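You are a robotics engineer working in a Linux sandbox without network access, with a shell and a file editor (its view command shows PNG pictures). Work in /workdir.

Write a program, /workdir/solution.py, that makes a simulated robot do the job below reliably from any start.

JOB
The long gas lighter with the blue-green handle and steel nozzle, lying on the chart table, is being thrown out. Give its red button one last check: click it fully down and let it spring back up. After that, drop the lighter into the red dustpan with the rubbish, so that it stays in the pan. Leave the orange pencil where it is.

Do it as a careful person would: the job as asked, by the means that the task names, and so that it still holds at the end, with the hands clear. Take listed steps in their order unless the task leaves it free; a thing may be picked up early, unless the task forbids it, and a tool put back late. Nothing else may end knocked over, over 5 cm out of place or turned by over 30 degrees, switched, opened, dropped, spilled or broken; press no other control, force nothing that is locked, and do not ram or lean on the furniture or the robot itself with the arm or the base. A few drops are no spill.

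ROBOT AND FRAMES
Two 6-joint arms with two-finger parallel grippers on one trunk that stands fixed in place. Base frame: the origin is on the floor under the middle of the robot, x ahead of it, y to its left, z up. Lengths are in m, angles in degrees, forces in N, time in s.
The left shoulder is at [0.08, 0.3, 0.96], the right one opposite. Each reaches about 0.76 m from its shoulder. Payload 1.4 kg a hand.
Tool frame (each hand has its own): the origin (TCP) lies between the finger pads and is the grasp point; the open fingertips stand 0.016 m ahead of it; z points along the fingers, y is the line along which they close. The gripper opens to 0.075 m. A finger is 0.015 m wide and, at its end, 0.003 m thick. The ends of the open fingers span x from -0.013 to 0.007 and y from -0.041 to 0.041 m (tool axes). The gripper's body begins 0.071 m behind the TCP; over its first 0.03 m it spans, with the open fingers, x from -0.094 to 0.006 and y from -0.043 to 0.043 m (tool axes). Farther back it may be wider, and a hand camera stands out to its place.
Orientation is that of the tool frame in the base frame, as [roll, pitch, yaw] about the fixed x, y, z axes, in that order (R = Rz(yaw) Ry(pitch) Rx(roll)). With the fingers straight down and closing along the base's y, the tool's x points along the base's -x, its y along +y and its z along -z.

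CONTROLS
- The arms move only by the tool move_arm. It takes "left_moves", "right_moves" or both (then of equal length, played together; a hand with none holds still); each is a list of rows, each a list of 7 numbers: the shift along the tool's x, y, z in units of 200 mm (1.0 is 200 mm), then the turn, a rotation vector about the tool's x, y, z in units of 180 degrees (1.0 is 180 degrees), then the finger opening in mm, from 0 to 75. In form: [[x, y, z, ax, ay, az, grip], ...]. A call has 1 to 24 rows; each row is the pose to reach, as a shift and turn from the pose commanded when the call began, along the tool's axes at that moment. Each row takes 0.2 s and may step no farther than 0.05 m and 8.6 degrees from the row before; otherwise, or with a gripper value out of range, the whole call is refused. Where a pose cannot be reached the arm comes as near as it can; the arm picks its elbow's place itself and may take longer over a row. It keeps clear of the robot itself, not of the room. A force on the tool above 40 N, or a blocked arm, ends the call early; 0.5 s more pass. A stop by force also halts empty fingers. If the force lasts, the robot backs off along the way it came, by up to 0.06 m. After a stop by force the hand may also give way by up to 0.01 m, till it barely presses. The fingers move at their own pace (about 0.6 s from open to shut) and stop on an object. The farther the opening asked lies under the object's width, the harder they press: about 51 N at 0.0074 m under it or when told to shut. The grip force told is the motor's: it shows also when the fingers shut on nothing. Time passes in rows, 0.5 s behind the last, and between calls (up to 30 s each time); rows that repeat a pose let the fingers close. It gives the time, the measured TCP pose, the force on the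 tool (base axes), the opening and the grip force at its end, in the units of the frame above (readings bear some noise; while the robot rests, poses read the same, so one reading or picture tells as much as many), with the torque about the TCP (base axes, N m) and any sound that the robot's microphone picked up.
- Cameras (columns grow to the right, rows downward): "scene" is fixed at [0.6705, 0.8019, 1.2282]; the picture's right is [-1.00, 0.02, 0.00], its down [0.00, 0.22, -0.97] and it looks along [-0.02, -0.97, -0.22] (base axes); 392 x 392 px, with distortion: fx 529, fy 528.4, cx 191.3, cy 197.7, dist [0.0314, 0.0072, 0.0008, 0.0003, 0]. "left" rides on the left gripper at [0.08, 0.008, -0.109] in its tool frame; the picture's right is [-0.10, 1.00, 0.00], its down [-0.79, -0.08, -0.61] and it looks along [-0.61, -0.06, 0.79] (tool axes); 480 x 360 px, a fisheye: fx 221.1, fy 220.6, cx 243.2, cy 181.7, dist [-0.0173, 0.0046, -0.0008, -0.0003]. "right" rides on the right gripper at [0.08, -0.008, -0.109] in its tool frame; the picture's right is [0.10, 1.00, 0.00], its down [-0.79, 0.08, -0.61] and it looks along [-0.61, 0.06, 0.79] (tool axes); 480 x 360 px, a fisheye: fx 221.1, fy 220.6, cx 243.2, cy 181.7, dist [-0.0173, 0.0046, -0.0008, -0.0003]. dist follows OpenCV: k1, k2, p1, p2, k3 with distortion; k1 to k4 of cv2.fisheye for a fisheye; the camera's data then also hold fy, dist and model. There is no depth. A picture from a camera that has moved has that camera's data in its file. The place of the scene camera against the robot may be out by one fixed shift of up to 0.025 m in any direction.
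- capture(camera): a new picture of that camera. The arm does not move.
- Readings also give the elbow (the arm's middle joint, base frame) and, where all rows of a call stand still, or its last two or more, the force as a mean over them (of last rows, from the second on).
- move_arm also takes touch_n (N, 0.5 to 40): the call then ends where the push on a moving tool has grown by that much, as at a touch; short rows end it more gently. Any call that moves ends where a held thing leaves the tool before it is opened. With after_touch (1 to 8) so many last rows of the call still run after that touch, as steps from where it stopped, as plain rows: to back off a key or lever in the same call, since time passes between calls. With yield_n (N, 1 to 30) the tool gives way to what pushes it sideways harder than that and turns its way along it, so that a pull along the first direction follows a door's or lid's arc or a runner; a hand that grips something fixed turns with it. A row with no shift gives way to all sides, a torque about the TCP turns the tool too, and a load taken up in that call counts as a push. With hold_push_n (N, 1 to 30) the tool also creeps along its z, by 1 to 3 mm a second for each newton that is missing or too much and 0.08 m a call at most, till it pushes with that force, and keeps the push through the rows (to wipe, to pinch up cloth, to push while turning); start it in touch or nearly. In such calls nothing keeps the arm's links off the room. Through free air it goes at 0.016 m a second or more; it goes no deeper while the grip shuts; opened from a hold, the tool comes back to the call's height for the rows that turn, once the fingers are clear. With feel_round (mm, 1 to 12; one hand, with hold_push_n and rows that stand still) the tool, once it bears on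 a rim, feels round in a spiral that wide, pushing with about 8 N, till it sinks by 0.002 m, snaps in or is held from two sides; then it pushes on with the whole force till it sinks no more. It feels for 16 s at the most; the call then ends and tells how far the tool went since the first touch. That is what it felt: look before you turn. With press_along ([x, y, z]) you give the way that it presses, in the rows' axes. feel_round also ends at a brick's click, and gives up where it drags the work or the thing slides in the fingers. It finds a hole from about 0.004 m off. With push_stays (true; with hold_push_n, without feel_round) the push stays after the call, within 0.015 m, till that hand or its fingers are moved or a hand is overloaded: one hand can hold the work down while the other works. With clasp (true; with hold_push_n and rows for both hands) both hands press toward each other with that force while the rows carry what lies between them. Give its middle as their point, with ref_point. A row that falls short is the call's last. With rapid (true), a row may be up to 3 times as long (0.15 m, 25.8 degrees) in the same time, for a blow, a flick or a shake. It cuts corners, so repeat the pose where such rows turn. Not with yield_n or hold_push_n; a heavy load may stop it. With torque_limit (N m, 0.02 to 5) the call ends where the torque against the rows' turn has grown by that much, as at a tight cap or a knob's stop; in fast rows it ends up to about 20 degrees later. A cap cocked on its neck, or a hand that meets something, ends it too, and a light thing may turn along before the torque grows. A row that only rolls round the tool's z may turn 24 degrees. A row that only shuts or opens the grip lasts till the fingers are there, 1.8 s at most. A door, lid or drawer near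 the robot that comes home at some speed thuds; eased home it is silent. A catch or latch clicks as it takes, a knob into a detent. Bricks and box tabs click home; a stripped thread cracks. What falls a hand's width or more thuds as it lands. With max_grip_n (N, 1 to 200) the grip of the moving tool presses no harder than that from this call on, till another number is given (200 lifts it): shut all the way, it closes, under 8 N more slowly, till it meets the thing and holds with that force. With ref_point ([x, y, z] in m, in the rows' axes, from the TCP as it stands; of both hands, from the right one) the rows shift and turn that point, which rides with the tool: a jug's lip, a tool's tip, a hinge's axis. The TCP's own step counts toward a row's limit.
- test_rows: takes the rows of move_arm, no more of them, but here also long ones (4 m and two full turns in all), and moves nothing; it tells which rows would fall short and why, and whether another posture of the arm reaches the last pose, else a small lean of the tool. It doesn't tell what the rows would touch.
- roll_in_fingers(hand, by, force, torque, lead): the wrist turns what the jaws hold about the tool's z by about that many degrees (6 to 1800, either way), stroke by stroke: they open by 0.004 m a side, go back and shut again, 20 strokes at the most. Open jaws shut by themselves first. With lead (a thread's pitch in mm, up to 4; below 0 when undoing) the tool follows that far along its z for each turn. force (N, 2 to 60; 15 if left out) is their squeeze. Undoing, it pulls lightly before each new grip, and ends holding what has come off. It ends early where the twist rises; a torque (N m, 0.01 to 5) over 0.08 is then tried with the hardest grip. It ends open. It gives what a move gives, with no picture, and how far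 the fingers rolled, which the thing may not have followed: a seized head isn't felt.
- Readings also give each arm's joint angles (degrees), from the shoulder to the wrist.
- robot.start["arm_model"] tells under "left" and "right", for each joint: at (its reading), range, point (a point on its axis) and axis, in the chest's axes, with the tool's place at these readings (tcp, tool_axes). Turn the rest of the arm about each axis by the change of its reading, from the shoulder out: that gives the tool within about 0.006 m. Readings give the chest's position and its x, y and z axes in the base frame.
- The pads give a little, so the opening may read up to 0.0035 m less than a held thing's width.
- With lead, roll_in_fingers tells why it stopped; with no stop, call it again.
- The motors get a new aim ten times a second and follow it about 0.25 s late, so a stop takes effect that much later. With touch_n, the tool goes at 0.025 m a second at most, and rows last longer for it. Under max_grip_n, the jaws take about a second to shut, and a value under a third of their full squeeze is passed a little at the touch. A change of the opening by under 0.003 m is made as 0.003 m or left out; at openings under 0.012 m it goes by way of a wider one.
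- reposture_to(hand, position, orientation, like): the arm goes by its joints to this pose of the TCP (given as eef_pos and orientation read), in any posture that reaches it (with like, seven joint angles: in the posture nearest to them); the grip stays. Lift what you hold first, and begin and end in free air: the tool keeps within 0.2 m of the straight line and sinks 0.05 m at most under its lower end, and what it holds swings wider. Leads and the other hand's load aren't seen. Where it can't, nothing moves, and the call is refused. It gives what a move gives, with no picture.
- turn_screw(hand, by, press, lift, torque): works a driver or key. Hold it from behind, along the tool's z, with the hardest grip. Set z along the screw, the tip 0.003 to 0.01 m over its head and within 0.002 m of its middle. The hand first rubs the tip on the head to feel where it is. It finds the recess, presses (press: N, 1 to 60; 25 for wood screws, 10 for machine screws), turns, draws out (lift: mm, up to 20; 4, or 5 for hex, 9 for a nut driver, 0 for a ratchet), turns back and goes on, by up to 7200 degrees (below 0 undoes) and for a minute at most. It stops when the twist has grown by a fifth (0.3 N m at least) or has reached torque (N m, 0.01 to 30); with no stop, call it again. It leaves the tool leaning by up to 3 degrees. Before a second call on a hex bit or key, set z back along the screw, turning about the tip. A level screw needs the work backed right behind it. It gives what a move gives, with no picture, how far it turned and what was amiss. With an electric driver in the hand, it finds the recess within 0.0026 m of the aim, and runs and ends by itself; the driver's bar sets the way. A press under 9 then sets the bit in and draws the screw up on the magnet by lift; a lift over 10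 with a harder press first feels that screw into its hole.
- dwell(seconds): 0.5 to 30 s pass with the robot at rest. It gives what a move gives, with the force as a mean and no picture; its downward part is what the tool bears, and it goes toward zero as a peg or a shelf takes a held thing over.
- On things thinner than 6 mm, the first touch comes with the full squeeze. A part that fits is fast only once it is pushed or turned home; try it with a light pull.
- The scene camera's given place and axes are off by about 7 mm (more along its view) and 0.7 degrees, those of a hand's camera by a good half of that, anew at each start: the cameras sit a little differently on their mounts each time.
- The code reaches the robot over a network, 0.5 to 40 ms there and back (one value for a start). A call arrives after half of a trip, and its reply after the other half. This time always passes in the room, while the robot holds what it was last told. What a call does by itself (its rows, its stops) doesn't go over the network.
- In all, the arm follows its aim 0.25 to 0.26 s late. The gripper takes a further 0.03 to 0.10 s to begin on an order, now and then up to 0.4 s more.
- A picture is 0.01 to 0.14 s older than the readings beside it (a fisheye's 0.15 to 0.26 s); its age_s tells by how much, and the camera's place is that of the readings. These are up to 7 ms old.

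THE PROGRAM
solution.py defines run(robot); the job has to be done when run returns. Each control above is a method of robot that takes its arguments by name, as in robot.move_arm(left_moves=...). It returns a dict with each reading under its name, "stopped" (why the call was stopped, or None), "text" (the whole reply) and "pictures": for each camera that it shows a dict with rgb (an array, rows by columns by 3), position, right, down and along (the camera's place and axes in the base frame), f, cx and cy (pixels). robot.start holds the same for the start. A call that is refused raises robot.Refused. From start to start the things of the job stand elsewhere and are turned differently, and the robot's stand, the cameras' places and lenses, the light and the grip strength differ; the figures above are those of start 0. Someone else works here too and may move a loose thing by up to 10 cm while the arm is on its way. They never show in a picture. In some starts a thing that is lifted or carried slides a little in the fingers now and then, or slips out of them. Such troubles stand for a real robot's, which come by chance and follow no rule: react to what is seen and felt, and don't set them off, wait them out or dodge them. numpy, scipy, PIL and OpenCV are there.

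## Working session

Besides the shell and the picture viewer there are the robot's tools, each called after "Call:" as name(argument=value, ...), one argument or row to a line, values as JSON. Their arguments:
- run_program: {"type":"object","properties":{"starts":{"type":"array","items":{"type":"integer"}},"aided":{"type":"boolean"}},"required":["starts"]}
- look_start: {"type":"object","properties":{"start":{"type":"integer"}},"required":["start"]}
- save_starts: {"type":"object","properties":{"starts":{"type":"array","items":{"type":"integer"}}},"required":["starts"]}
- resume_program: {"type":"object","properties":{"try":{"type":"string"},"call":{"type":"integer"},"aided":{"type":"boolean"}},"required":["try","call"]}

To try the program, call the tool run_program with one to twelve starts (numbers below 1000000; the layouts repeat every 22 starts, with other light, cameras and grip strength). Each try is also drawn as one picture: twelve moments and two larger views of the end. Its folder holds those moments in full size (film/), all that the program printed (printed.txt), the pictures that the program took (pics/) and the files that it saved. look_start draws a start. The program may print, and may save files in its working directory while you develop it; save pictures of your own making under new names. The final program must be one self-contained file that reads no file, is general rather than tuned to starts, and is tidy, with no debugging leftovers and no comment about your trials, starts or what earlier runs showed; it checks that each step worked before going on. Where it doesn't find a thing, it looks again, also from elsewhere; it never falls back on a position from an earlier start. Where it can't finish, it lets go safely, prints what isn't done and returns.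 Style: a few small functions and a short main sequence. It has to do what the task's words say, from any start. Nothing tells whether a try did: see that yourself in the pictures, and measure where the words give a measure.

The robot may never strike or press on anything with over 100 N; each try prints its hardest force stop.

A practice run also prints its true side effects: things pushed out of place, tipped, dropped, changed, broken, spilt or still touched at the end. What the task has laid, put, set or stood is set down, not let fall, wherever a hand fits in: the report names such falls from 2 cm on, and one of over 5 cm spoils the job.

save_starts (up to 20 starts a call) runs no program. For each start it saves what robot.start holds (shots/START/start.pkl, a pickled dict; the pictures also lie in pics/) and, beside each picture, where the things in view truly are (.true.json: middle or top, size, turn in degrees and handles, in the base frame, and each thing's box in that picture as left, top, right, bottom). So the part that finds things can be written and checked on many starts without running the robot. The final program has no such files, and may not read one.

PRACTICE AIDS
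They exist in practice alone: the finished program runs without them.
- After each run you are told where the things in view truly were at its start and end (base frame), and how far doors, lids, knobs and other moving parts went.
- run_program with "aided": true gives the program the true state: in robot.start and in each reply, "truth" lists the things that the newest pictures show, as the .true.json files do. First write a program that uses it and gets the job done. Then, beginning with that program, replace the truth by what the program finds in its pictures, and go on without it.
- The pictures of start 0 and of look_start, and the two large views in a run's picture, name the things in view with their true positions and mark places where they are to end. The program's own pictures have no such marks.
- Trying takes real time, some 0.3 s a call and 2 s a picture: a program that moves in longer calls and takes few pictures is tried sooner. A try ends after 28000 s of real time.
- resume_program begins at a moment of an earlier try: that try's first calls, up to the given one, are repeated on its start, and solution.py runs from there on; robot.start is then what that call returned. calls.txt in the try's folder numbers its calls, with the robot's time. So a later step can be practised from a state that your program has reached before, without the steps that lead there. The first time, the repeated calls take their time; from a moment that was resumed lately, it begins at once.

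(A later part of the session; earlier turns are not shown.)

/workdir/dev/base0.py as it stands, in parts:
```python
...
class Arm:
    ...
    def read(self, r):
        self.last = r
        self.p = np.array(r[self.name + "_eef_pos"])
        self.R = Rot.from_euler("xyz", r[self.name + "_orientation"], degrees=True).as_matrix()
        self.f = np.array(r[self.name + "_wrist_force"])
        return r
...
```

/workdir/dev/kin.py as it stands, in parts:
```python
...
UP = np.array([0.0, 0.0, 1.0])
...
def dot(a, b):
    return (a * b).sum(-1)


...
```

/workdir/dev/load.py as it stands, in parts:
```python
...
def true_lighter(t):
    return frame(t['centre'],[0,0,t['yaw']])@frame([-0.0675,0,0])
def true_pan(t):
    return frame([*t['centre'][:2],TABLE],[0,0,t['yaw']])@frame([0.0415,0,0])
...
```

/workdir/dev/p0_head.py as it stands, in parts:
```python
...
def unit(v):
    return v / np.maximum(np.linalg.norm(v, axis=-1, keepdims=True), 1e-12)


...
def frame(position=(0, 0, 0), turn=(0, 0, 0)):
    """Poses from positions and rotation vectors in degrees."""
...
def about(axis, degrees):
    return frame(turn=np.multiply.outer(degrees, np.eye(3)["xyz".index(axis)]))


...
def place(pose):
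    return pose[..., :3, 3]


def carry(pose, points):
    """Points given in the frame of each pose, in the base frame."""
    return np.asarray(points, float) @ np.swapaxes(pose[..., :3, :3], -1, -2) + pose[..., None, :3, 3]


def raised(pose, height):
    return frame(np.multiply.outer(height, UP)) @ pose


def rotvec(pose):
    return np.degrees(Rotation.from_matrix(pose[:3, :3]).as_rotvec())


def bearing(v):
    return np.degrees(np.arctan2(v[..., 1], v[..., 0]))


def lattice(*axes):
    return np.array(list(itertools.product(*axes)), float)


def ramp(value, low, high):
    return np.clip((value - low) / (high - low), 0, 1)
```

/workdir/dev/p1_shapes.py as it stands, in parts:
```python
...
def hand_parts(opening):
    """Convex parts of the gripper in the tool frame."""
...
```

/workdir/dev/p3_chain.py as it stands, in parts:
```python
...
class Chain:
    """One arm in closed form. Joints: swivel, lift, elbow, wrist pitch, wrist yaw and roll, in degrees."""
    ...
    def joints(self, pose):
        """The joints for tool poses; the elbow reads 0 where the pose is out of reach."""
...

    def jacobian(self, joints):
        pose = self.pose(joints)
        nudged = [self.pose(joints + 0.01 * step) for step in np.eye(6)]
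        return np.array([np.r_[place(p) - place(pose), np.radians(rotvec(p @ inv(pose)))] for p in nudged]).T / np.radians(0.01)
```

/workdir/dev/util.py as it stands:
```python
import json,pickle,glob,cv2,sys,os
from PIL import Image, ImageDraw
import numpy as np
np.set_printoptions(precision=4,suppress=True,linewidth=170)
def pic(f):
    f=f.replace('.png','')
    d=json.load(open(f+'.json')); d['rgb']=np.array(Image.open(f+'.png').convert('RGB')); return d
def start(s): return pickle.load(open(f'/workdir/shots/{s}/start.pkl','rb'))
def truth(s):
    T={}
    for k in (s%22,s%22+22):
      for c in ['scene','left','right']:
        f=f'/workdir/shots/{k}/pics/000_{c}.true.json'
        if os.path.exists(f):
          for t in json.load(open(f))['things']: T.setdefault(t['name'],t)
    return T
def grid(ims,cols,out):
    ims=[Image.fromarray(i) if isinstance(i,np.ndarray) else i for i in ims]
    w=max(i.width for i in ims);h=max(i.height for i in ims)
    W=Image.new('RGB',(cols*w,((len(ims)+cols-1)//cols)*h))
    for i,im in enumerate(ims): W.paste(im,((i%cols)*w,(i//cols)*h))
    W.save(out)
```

View /tmp/z.png

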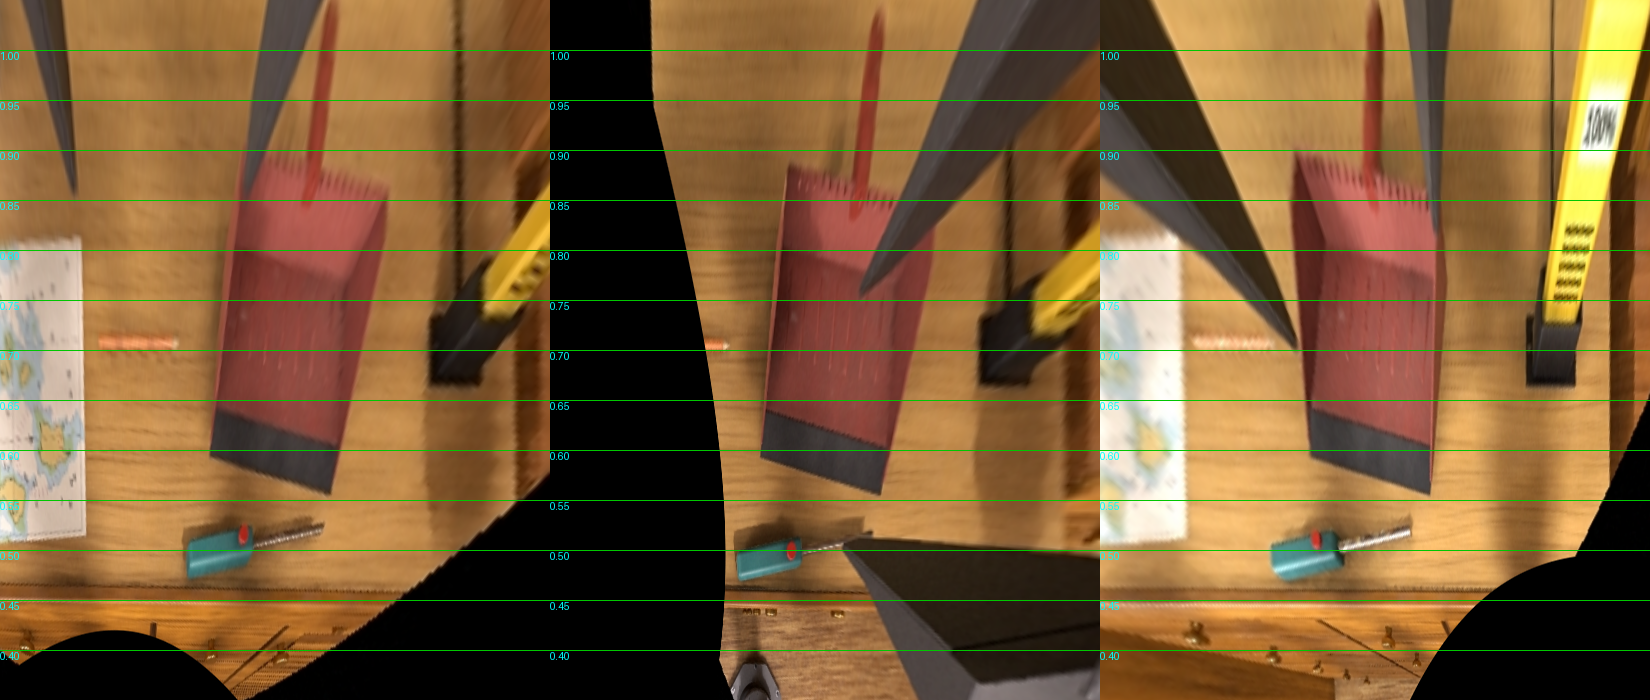

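```bash
cd /workdir/dev; python3 - <<'E'
s=open('p3_chain.py').read()
s=s.replace('''    def jacobian(self''','''    def lifted(self, pose, height):
        """The pose raised by the shoulder alone, which is possible wherever the pose itself is."""
        away = (carry(pose, [self.wrist])[..., 0, :] - self.base) * [1, 1, 0]
        shoulder = frame(self.base + self.offset * unit(away))
        angle = np.degrees(height / dot(place(pose) - place(shoulder), unit(away)))
        return shoulder @ frame(turn=np.cross(unit(away), UP) * angle[..., None]) @ inv(shoulder) @ pose

    def path(self, start, end, step=0.035):
        """Poses from start to end with the joints turning evenly, in steps that fit a row."""
        first, last = self.joints(start), np.clip(self.joints(end), self.LOW + [0, 0, 8, 0, 0, 0], self.HIGH)
        for count in itertools.count(int(np.abs(last - first).max() / 8) + 1):
            poses = np.array([self.pose(q) for q in np.linspace(first, last, count + 1)])
            steps = inv(poses[:-1]) @ poses[1:]
            if all(np.linalg.norm(place(s)) < step and np.linalg.norm(rotvec(s)) < 8 for s in steps):
                return poses

    def jacobian(self''')
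open('p3_chain.py','w').write(s)
E
cat > p4_plan.py <<'E'
# ---------------------------------------------------------------- planning

def filled(corners, spacing):
    """Points on all lines between the corners, thinned to the given spacing."""
    shares = np.linspace(0, 1, 9)[:, None, None, None]
    points = np.vstack([corners, (corners[:, None] * shares + corners[None] * (1 - shares)).reshape(-1, 3)])
    return points[np.unique(np.round(points / spacing), axis=0, return_index=True)[1]]


def hand_points(opening):
    """Points that stand for the gripper, its camera and the wrist in clearance checks."""
    parts = hand_parts(opening)
    camera = lattice([0.074, 0.1], [-0.018, 0.018], [-0.105, -0.133])
    stalk = lattice(np.linspace(0, 0.07, 5), [0], [-0.115])
    tips = np.vstack([blade[blade[:, 2] > 0] for blade in parts[:2]])
    return np.vstack([tips, camera, stalk] + [filled(blade, 0.012) for blade in parts[:2]]
                     + [filled(part, 0.03) for part in parts[2:]])


def wrist_motor(chain, pose):
    """Points on the motor that stands out from the wrist."""
    wrist = carry(pose, [chain.wrist])
    left = np.cross(UP, unit((wrist - chain.base) * [1, 1, 0]))
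    out = unit(np.cross(pose[..., None, :3, 2], left))
    ring = lattice([0.1], [-0.033, 0.033], [-0.033, 0.033])
    return wrist + out * ring[:, :1] + left * ring[:, 1:2] + np.cross(out, left) * ring[:, 2:]


LIGHTER_POINTS = np.vstack([lattice(np.linspace(-0.058, 0.058, 9), [-0.012, 0.012], [-0.01, 0.01]),
                            lattice(np.linspace(0.07, NOZZLE_END, 12), [0], [0])])


class World:
    """Where things are, as last seen. `edge` lies on the table's front edge, its x pointing to the instruments."""

    def __init__(self):
        self.lighter = self.pan = self.edge = None
        self.posts = []

    def heights(self, points, margin):
        """The height of what stands under each point, everything being wider by the margin."""
        x, y = np.moveaxis(((points - place(self.pan)) @ self.pan[:3, :3])[..., :2], -1, 0)
        y = np.abs(y)
        footprint = (x > PAN_BACK - margin) & (x < PAN_LIP + margin) & (y < PAN_SIDE + margin)
        hollow = (x > PAN_BACK + 0.012 + margin) & (y < PAN_SIDE - 0.003 - margin)
        floor = np.where(x > PAN_STEP - margin, STEP_HEIGHT, 0.002)
        wall = np.interp(x - margin, [PAN_KNEE, PAN_LIP], [PAN_HEIGHT, 0])
        height = footprint * np.where(hollow, floor, np.maximum(wall, floor))
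        height[(x > PAN_GRIP - margin) & (x < PAN_BACK + 0.012 + margin) & (y < 0.013 + margin)] = 0.064
        for post in self.posts:
            height[np.linalg.norm(points[..., :2] - post[:2], axis=-1) < 0.06 + margin] = 0.27
        return TABLE + height

    def gap(self, points, margin):
        """The least height of a set of points over the things under them; below 0 also among the instruments."""
        depth = (points - place(self.edge)) @ self.edge[:3, 0]
        instruments = (depth > INSTRUMENTS[0] - margin) & (points[..., 2] > INSTRUMENTS[1] - margin)
        return np.where(instruments, -0.05, points[..., 2] - self.heights(points, margin)).min(-1)


INSTRUMENTS = 0.345, TABLE + 0.17
FINGERS_DOWN = about("y", 180)


def body(chain, poses, opening):
    return np.concatenate([carry(poses, hand_points(opening)), wrist_motor(chain, poses)], -2)


def strain(chain, poses):
    """A cost for coming near the joints' limits; infinite beyond them."""
    slack = chain.slack(poses)
    return np.where(slack > 3, 2 * ramp(slack, 15, 3) ** 2, np.inf)


def crowding(world, chain, poses, opening):
    """A cost for coming near other things, at the poses and on the way down to them; infinite for a hit."""
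    points = body(chain, poses, opening)
    cost = sum(price * (world.gap(points, margin) < 0) for margin, price in ((0.002, np.float64(1e9)), (0.008, 3), (0.016, 1)))
    cost = cost + 1e9 * (world.gap(body(chain, chain.lifted(poses, HOVER), opening), 0.004) < 0)
    bulk = points[..., np.r_[hand_points(opening)[:, 2] < -0.02, [True] * 4], :]
    return np.where(cost < 1e9, cost + 8 * ramp(world.gap(bulk, 0.004), 0.025, 0.005) ** 2, np.inf)


def cheapest(costs, extra, count=1):
    """Indices and totals of the best candidates, working out the dear extra cost only as far as needed."""
    order = np.argsort(costs)[:min(np.isfinite(costs).sum(), 3000)]
    totals = np.full(len(order), np.inf)
    for first in range(0, len(order), 150):
        batch = order[first:first + 150]
        if costs[batch[0]] > np.sort(totals)[:count][-1]:
            break
        totals[first:first + 150] = costs[batch] + extra(batch)
    best = [k for k in np.argsort(totals)[:count] if np.isfinite(totals[k])]
    return order[best], totals[best]


def ground_frame(lighter):
    """The lighter's frame turned about its length so that z is as near as can be to straight up."""
    pose = lighter.copy()
    pose[:3, 1] = unit(np.cross(UP, pose[:3, 0]))
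    pose[:3, 2] = np.cross(pose[:3, 0], pose[:3, 1])
    return pose


def plan_press(world, chain):
    """The cost and the tool's pose, in the lighter's frame, for the shut fingertips on the button."""
    yaw, pitch, roll = lattice(range(0, 360, 15), range(-36, 37, 6), range(-60, 61, 6)).T
    poses = about("z", yaw) @ about("x", roll) @ about("y", pitch) @ FINGERS_DOWN
    down = -poses[:, 2, :3]
    contact = FINGERTIP + np.clip(5 * down, -1, 1) * [0.004, 0.002, 0]
    poses[:, :3, 3] = BUTTON - (poses[:, :3, :3] @ contact[..., None])[..., 0]
    tools = world.lighter @ poses
    costs = ((pitch / 20) ** 2 + (roll / 20) ** 2 + strain(chain, tools)
             + 0.8 * np.sin(np.radians(yaw)) ** 2 + 0.8 * np.sin(np.radians(yaw / 2)) ** 2)

    def extra(batch):
        bulk = carry(poses[batch], hand_points(0)[hand_points(0)[:, 2] < -0.02])
        over = (np.abs(bulk[..., 1]) < 0.025) & (bulk[..., 0] > -0.07) & (bulk[..., 2] < 0.03 - 0.01 * (bulk[..., 0] > 0.07))
        return crowding(world, chain, tools[batch], 0) + np.where(over.any(-1), np.inf, 0)

    best, total = cheapest(costs, extra)
    return (total[0], poses[best[0]]) if len(best) else (np.inf, None)


def plan_grasps(world, chain, places):
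    """Costs and tool poses, in the lighter's ground frame, of ways to take the handle: the best of each kind."""
    x, flip, pitch, roll = lattice(places, (0, 180), range(-36, 37, 9), range(-21, 22, 7)).T
    poses = about("x", roll) @ about("z", flip) @ about("y", pitch) @ FINGERS_DOWN
    poses[:, :3, 3] = np.outer(x, [1, 0, 0]) - poses[:, :3, :3] @ [0, 0, 0.007]
    tips = carry(poses, lattice([-0.005, 0.007], [-GRASP_OPENING / 2, GRASP_OPENING / 2], [0.016]))
    poses = raised(poses, -0.008 - tips[..., 2].min(-1))
    tools = ground_frame(world.lighter) @ poses
    costs = (pitch / 28) ** 2 + (roll / 10) ** 2 + ((x - 0.005) / 0.04) ** 2 + strain(chain, tools)
    open_to = np.isfinite(costs)
    costs[open_to] += crowding(world, chain, tools[open_to], GRASP_OPENING)
    kinds = costs.reshape(-1, 7)
    best = 7 * np.arange(len(kinds)) + kinds.argmin(1)
    return [(costs[k], poses[k]) for k in best[np.argsort(costs[best])] if np.isfinite(costs[k])]


def misplacement(poses):
    """How badly the lighter lies at these poses in the pan's frame: near or over its walls, or out over the lip."""
    butt, neck, tip, middle = np.moveaxis(carry(poses, lattice([-0.052, 0.052, NOZZLE_END, 0.068], [0], [0])), -2, 0)
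    cost = (np.hypot(middle[..., 0], middle[..., 1]) / 0.05) ** 2
    for point, radius in ((butt, 0.016), (neck, 0.016), (tip, 0.005)):
        room = np.minimum(PAN_SIDE - 0.003 - np.abs(point[..., 1]), point[..., 0] - PAN_BACK - 0.012) - radius
        front = (PAN_LIP if point is tip else PAN_STEP - radius) - point[..., 0]
        cost = cost + (np.minimum(room - 0.018, 0) / 0.009) ** 2 + (np.minimum(front - 0.005, 0) / 0.018) ** 2
    return cost


def pan_spots():
    """Good poses for the lighter in the pan's frame, a few for each direction, and their costs."""
    spots = []
    for yaw in range(0, 360, 6):
        poses = frame(lattice(np.arange(-0.06, 0.07, 0.01), np.arange(-0.08, 0.09, 0.01), [0.014]), [0, 0, yaw])
        poses = poses @ frame([-0.068, 0, 0])
        costs = misplacement(poses)
        spots += [(poses[k], costs[k]) for k in np.argsort(costs)[[0, 1, 2, 4, 6, 9, 13, 18, 24]] if costs[k] < 20]
    return np.array([pose for pose, _ in spots]), np.array([cost for _, cost in spots])


def plan_release(world, chain, hold, spots):
    """The cost and the tool's pose for letting go over one of the spots; `hold` is the tool in the lighter's frame."""
    poses, spot_costs = spots
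    pitch, roll = lattice(range(-30, 31, 10), range(-80, 81, 10)).T
    upright = about("x", -bearing(hold[1:3, 1]) % 180 - 180 * (-bearing(hold[1:3, 1]) % 180 > 90))
    upright = upright if (upright @ hold)[2, 2] < 0 else about("x", 180) @ upright
    leans = about("y", pitch) @ about("x", roll) @ upright
    clear = np.concatenate([carry(leans, LIGHTER_POINTS), carry(leans @ hold, hand_points(RELEASE_OPENING))], 1)
    rise = np.maximum(-0.010 - clear[..., 2].min(-1), 0)
    lighters = (poses[:, None] @ raised(leans, rise)).reshape(-1, 4, 4)
    rise = np.tile(rise, len(poses))
    tools = lighters @ hold
    costs = (spot_costs[:, None] + (pitch / 25) ** 2 + (roll / 45) ** 2).ravel() + (rise / 0.02) ** 2 + strain(chain, tools)
    extra_rise = np.zeros(len(costs))

    def extra(batch):
        bulk = body(chain, tools[batch], RELEASE_OPENING)
        low = np.minimum(world.gap(bulk, 0.012) - 0.003, world.gap(carry(lighters[batch], LIGHTER_POINTS), 0.003))
        extra_rise[batch] = more = np.maximum(-low, 0)
        final = raised(tools[batch], more)
        return (((rise[batch] + more) ** 2 - rise[batch] ** 2) / 0.02 ** 2 + crowding(world, chain, final, RELEASE_OPENING)
                + np.where(chain.slack(final) > 3, 0, np.inf))

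    best, total = cheapest(costs, extra)
    global DBG
    if len(best): k=best[0]; DBG=(round(spot_costs[k//len(pitch)],1),pitch[k%len(pitch)],roll[k%len(pitch)],round((rise[k]+extra_rise[k])*1000))
    return (total[0], raised(tools[best[0]], extra_rise[best[0]])) if len(best) else (np.inf, None)


HOVER = 0.06
GRASP_OPENING = 0.046
RELEASE_OPENING = 0.046


E
cat > t7.py <<'E'
exec(open('load.py').read())
def world_of(s):
    T=truth(s); w=World(); w.lighter=true_lighter(T['long gas lighter']); w.pan=true_pan(T['dustpan'])
    dr=T['top navigation drawer']; n=-unit(np.array(dr['axis'])); w.edge=frame(np.array(dr['centre'])-n*(.631-.458),[0,0,bearing(n)])
    w.posts=[np.array(T['portable radio']['centre'])] if 'portable radio' in T else []
    return w
def ypr(P):
    z=P[:3,2]; return f"tilt {np.degrees(np.arccos(-z[2])):.0f}"
if __name__=='__main__':
  d=start(0); C={h:Chain(d['arm_model'][h],np.array(d['chest position'])) for h in('left','right')}
  SP=pan_spots(); print(len(SP[0]))
  for s in range(22):
    w=world_of(s); t0=time.time(); line=f'{s:2d} '
    for h,c in C.items():
        cost,P=plan_press(w,c)
        if P is not None: line+=f'press {h[0]} {cost:.1f} {ypr(w.lighter@P)} yaw {bearing(-P[:3,0]):.0f} | '
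    print(line)
    for h,c in C.items():
        best=(np.inf,)
        for gc,G in plan_grasps(w,c,(-0.03,0.005,0.035)):
            if gc>best[0]: break
            rc,R=plan_release(w,c,G,(w.pan@SP[0],SP[1]))
            if gc+rc<best[0]: best=(gc+rc,gc,G,R,DBG)
        if len(best)>1: print(f'      {h} total {best[0]:.1f} grasp {best[1]:.1f} {ypr(best[2])} x {best[2][0,3]:.3f} q {c.joints(w.lighter@best[2]).round()} release {ypr(best[3])} spot/pitch/roll/rise {[float(x) for x in best[4]]} q {c.joints(best[3]).round()} {time.time()-t0:.0f}s')
E
python3 t7.py
```

```text
332
 0 press l 0.2 tilt 8 yaw -1 | press r 2.0 tilt 27 yaw 20 | 
      left total 3.7 grasp 0.7 tilt 11 x 0.006 q [-27.  48.  43.  88.  11.  56.] release tilt 49 spot/pitch/roll/rise [0.8, -10.0, 50.0, 15.0] q [-15.  59.  34.  43. -24. 107.] 4s
      right total 8.1 grasp 5.2 tilt 38 x 0.039 q [ 42.  61.  22.  66.  22. -53.] release tilt 52 spot/pitch/roll/rise [0.8, -10.0, -50.0, 15.0] q [ 30.  62.  27.  45. -27.  97.] 4s
 1 press l 0.0 tilt 0 yaw -0 | press r 2.0 tilt 25 yaw 32 | 
      left total 3.6 grasp 0.4 tilt 18 x 0.007 q [-27.  39.  62.  87.  16.  62.] release tilt 40 spot/pitch/roll/rise [0.8, -10.0, 40.0, 15.0] q [-25.  60.  28.  54. -12. 111.] 5s
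      right total 6.4 grasp 4.2 tilt 38 x 0.039 q [ 51.  54.  35.  55.  13. -40.] release tilt 52 spot/pitch/roll/rise [0.8, 0.0, -40.0, 11.0] q [ 32.  50.  47.  48. -41.  98.] 5s
 2 press l 0.1 tilt 0 yaw -15 | press r 2.4 tilt 25 yaw 58 | 
      left total 5.7 grasp 0.7 tilt 9 x 0.036 q [-23.  38.  57.  80.  -8.  59.] release tilt 60 spot/pitch/roll/rise [0.8, 0.0, -60.0, 29.0] q [-27.  67.  25.  32. -29. 103.] 4s
      right total 3.9 grasp 2.6 tilt 37 x 0.001 q [ 41.  59.  24.  70.  26. -53.] release tilt 47 spot/pitch/roll/rise [0.8, -10.0, -10.0, 11.0] q [ 19.  55.  35.  44.   7. -21.] 5s
 3 press r 0.8 tilt 13 yaw -29 | 
      right total 3.5 grasp 2.3 tilt 37 x 0.001 q [ 18.  56.  27.  85. -35.  83.] release tilt 41 spot/pitch/roll/rise [0.8, 0.0, 20.0, 5.0] q [-28.  29.  77.  39. -21.  59.] 4s
 4 press l 0.4 tilt 8 yaw -1 | press r 7.8 tilt 54 yaw 45 | 
      left total 8.9 grasp 1.2 tilt 11 x 0.036 q [  -3.   47.   44.   79.   -7. -104.] release tilt 68 spot/pitch/roll/rise [3.0, -20.0, 70.0, 23.0] q [-40.  69.  25.  17.  -0.  72.] 7s
 5 press l 0.9 tilt 0 yaw 60 | 
      left total 9.8 grasp 1.0 tilt 18 x 0.037 q [ 46.  30.  70.  62.   3. -10.] release tilt 43 spot/pitch/roll/rise [6.4, 0.0, 40.0, 16.0] q [ 23.  36.  70.  37.  24. -97.] 2s
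 6 press l 0.1 tilt 6 yaw -0 | press r 1.0 tilt 17 yaw 33 | 
      left total 10.0 grasp 0.9 tilt 27 x 0.002 q [-19.  30.  70.  72. -26.  72.] release tilt 60 spot/pitch/roll/rise [2.7, -30.0, 20.0, 31.0] q [-37.  66.  19.  35.  10.  14.] 6s
      right total 6.4 grasp 2.2 tilt 36 x 0.039 q [ 41.  49.  42.  62.  25. -40.] release tilt 52 spot/pitch/roll/rise [2.2, 0.0, 40.0, 14.0] q [ 21.  64.  24.  42. -14. -43.] 7s
 7 press l 0.2 tilt 6 yaw -15 | press r 0.6 tilt 6 yaw 45 | 
      left total 6.9 grasp 0.9 tilt 27 x 0.002 q [-33.  35.  62.  73. -26.  70.] release tilt 58 spot/pitch/roll/rise [2.0, -30.0, 10.0, 29.0] q [-40.  61.  26.  35.   2.   9.] 6s
      right total 3.9 grasp 2.2 tilt 36 x 0.039 q [ 35.  23.  84.  43.  22. -34.] release tilt 46 spot/pitch/roll/rise [0.8, 0.0, 30.0, 11.0] q [ 17.  52.  43.  40.  -7. -38.] 8s
 8 press l 1.1 tilt 8 yaw -61 | 
      left total 29.2 grasp 1.5 tilt 27 x 0.038 q [-2. 41. 54. 58. -4.  8.] release tilt 68 spot/pitch/roll/rise [12.6, -10.0, -70.0, 67.0] q [-37.  69.  19.  24.   5.  88.] 1s
 9 press l 0.2 tilt 6 yaw -15 | press r 3.0 tilt 31 yaw 42 | 
      left total 6.8 grasp 0.8 tilt 9 x 0.036 q [-22.  50.  36.  89.  -8.  59.] release tilt 60 spot/pitch/roll/rise [1.5, 0.0, 60.0, 26.0] q [-39.  68.  25.  28.  13. -92.] 3s
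      right total 8.7 grasp 4.4 tilt 38 x -0.034 q [ 35.  54.  34.  63.  26. -61.] release tilt 37 spot/pitch/roll/rise [4.0, 0.0, 10.0, 9.0] q [ 23.  47.  43.  68. -30.  67.] 4s
10 press l 1.2 tilt 13 yaw 46 | 
      left total 5.4 grasp 1.6 tilt 28 x 0.008 q [ -0.  56.  27.  70.   9. -32.] release tilt 47 spot/pitch/roll/rise [2.0, 0.0, -40.0, 12.0] q [-22.  57.  32.  62. -39. 110.] 1s
11 press l 0.9 tilt 6 yaw -60 | press r 8.3 tilt 55 yaw -10 | 
      left total 17.2 grasp 1.3 tilt 18 x -0.028 q [-5. 55. 27. 80. -4. 12.] release tilt 75 spot/pitch/roll/rise [4.2, 10.0, -70.0, 61.0] q [-34.  63.  34.  13. -40.  87.] 2s
12 press l 0.1 tilt 0 yaw -0 | press r 0.4 tilt 8 yaw 31 | 
      left total 5.1 grasp 0.9 tilt 27 x 0.002 q [-26.  18.  87.  62. -24.  62.] release tilt 57 spot/pitch/roll/rise [0.8, -30.0, 0.0, 28.0] q [-49.  57.  34.  32.   6.  -4.] 6s
      right total 1.8 grasp 0.9 tilt 27 x 0.008 q [ 48.  47.  44.  69.  18. -39.] release tilt 29 spot/pitch/roll/rise [0.8, 0.0, 10.0, 3.0] q [ 11.  49.  41.  63.   6. -32.] 7s
13 press l 1.3 tilt 18 yaw -45 | press r 1.5 tilt 24 yaw 15 | 
      left total 11.7 grasp 2.4 tilt 36 x -0.034 q [-16.  50.  39.  75. -33.  62.] release tilt 56 spot/pitch/roll/rise [2.3, -20.0, 0.0, 48.0] q [-30.  64.  19.  42.  -5.   3.] 3s
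      right total 9.8 grasp 4.5 tilt 38 x 0.039 q [ 30.  58.  25.  69.  28. -65.] release tilt 59 spot/pitch/roll/rise [2.0, 10.0, 40.0, 29.0] q [ 20.  64.  26.  31.  -8. -42.] 4s
14 press l 0.2 tilt 6 yaw -15 | press r 2.0 tilt 25 yaw 32 | 
      left total 5.1 grasp 0.9 tilt 27 x 0.002 q [-14.  37.  59.  77. -26.  74.] release tilt 57 spot/pitch/roll/rise [0.8, -30.0, 0.0, 28.0] q [-37.  59.  30.  34.  -5.   3.] 6s
      right total 5.4 grasp 4.2 tilt 38 x 0.039 q [ 43.  54.  35.  57.  17. -46.] release tilt 41 spot/pitch/roll/rise [0.8, 0.0, 20.0, 2.0] q [ 17.  59.  26.  54.  -1. -31.] 7s
15 press l 0.3 tilt 0 yaw -30 | press r 3.6 tilt 36 yaw 26 | 
      left total 2.2 grasp 0.7 tilt 9 x 0.036 q [-12.  27.  74.  72.  -6.  40.] release tilt 31 spot/pitch/roll/rise [0.8, 0.0, 30.0, 11.0] q [-24.  56.  31.  64. -11. -57.] 2s
16 press l 2.2 tilt 24 yaw -60 | press r 7.4 tilt 54 yaw -5 | 
      left total 29.6 grasp 2.2 tilt 36 x 0.039 q [-13.  52.  39.  54.  -9.  12.] release tilt 71 spot/pitch/roll/rise [7.8, -20.0, 80.0, 66.0] q [ -35.   70.   21.   19.    7. -104.] 1s
17 press l 1.4 tilt 12 yaw -75 | press r 5.9 tilt 48 yaw -15 | 
      left total 7.5 grasp 2.2 tilt 36 x 0.039 q [-12.  32.  72.  40.  -2.   2.] release tilt 59 spot/pitch/roll/rise [2.0, 0.0, -50.0, 25.0] q [-29.  62.  32.  31. -25.  80.] 1s
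18 press l 0.2 tilt 8 yaw -1 | press r 1.1 tilt 18 yaw 30 | 
      left total 13.3 grasp 2.4 tilt 36 x -0.034 q [-14.  33.  69.  69. -35.  73.] release tilt 57 spot/pitch/roll/rise [2.3, -20.0, -10.0, 53.0] q [-38.  63.  20.  40.   0. -12.] 5s
      right total 4.1 grasp 2.2 tilt 36 x 0.039 q [ 36.  52.  37.  68.  28. -48.] release tilt 46 spot/pitch/roll/rise [0.8, 0.0, 30.0, 11.0] q [ 14.  61.  26.  48.   1. -46.] 6s
19 press l 0.1 tilt 6 yaw -0 | press r 0.5 tilt 8 yaw 31 | 
      left total 3.3 grasp 1.7 tilt 36 x 0.001 q [-24.  24.  81.  58. -33.  62.] release tilt 46 spot/pitch/roll/rise [0.8, -10.0, 0.0, 10.0] q [-47.  60.  25.  49.   3.  -3.] 6s
      right total 1.8 grasp 0.9 tilt 27 x 0.008 q [ 43.  48.  41.  71.  19. -44.] release tilt 29 spot/pitch/roll/rise [0.8, 0.0, 10.0, 3.0] q [ 15.  50.  38.  64.   4. -29.] 6s
20 press l 0.5 tilt 8 yaw -31 | press r 7.9 tilt 54 yaw 25 | 
      left total 3.9 grasp 1.0 tilt 18 x 0.037 q [ -8.  55.  28.  83. -11.  39.] release tilt 49 spot/pitch/roll/rise [0.8, -10.0, 50.0, 15.0] q [ -33.   62.   29.   43.   17. -104.] 1s
21 press l 0.1 tilt 6 yaw 0 | press r 3.4 tilt 31 yaw -78 | 
      left total 3.4 grasp 0.1 tilt 9 x 0.004 q [-21.  37.  59.  79.   8. -57.] release tilt 51 spot/pitch/roll/rise [0.8, 0.0, -50.0, 16.0] q [-30.  64.  27.  39.  -2. -81.] 4s
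      right total 2.9 grasp 1.7 tilt 36 x 0.001 q [49. 51. 40. 54. -8. 11.] release tilt 37 spot/pitch/roll/rise [0.8, 0.0, -10.0, 3.0] q [ 19.  59.  24.  60.   8. -27.] 4s
```

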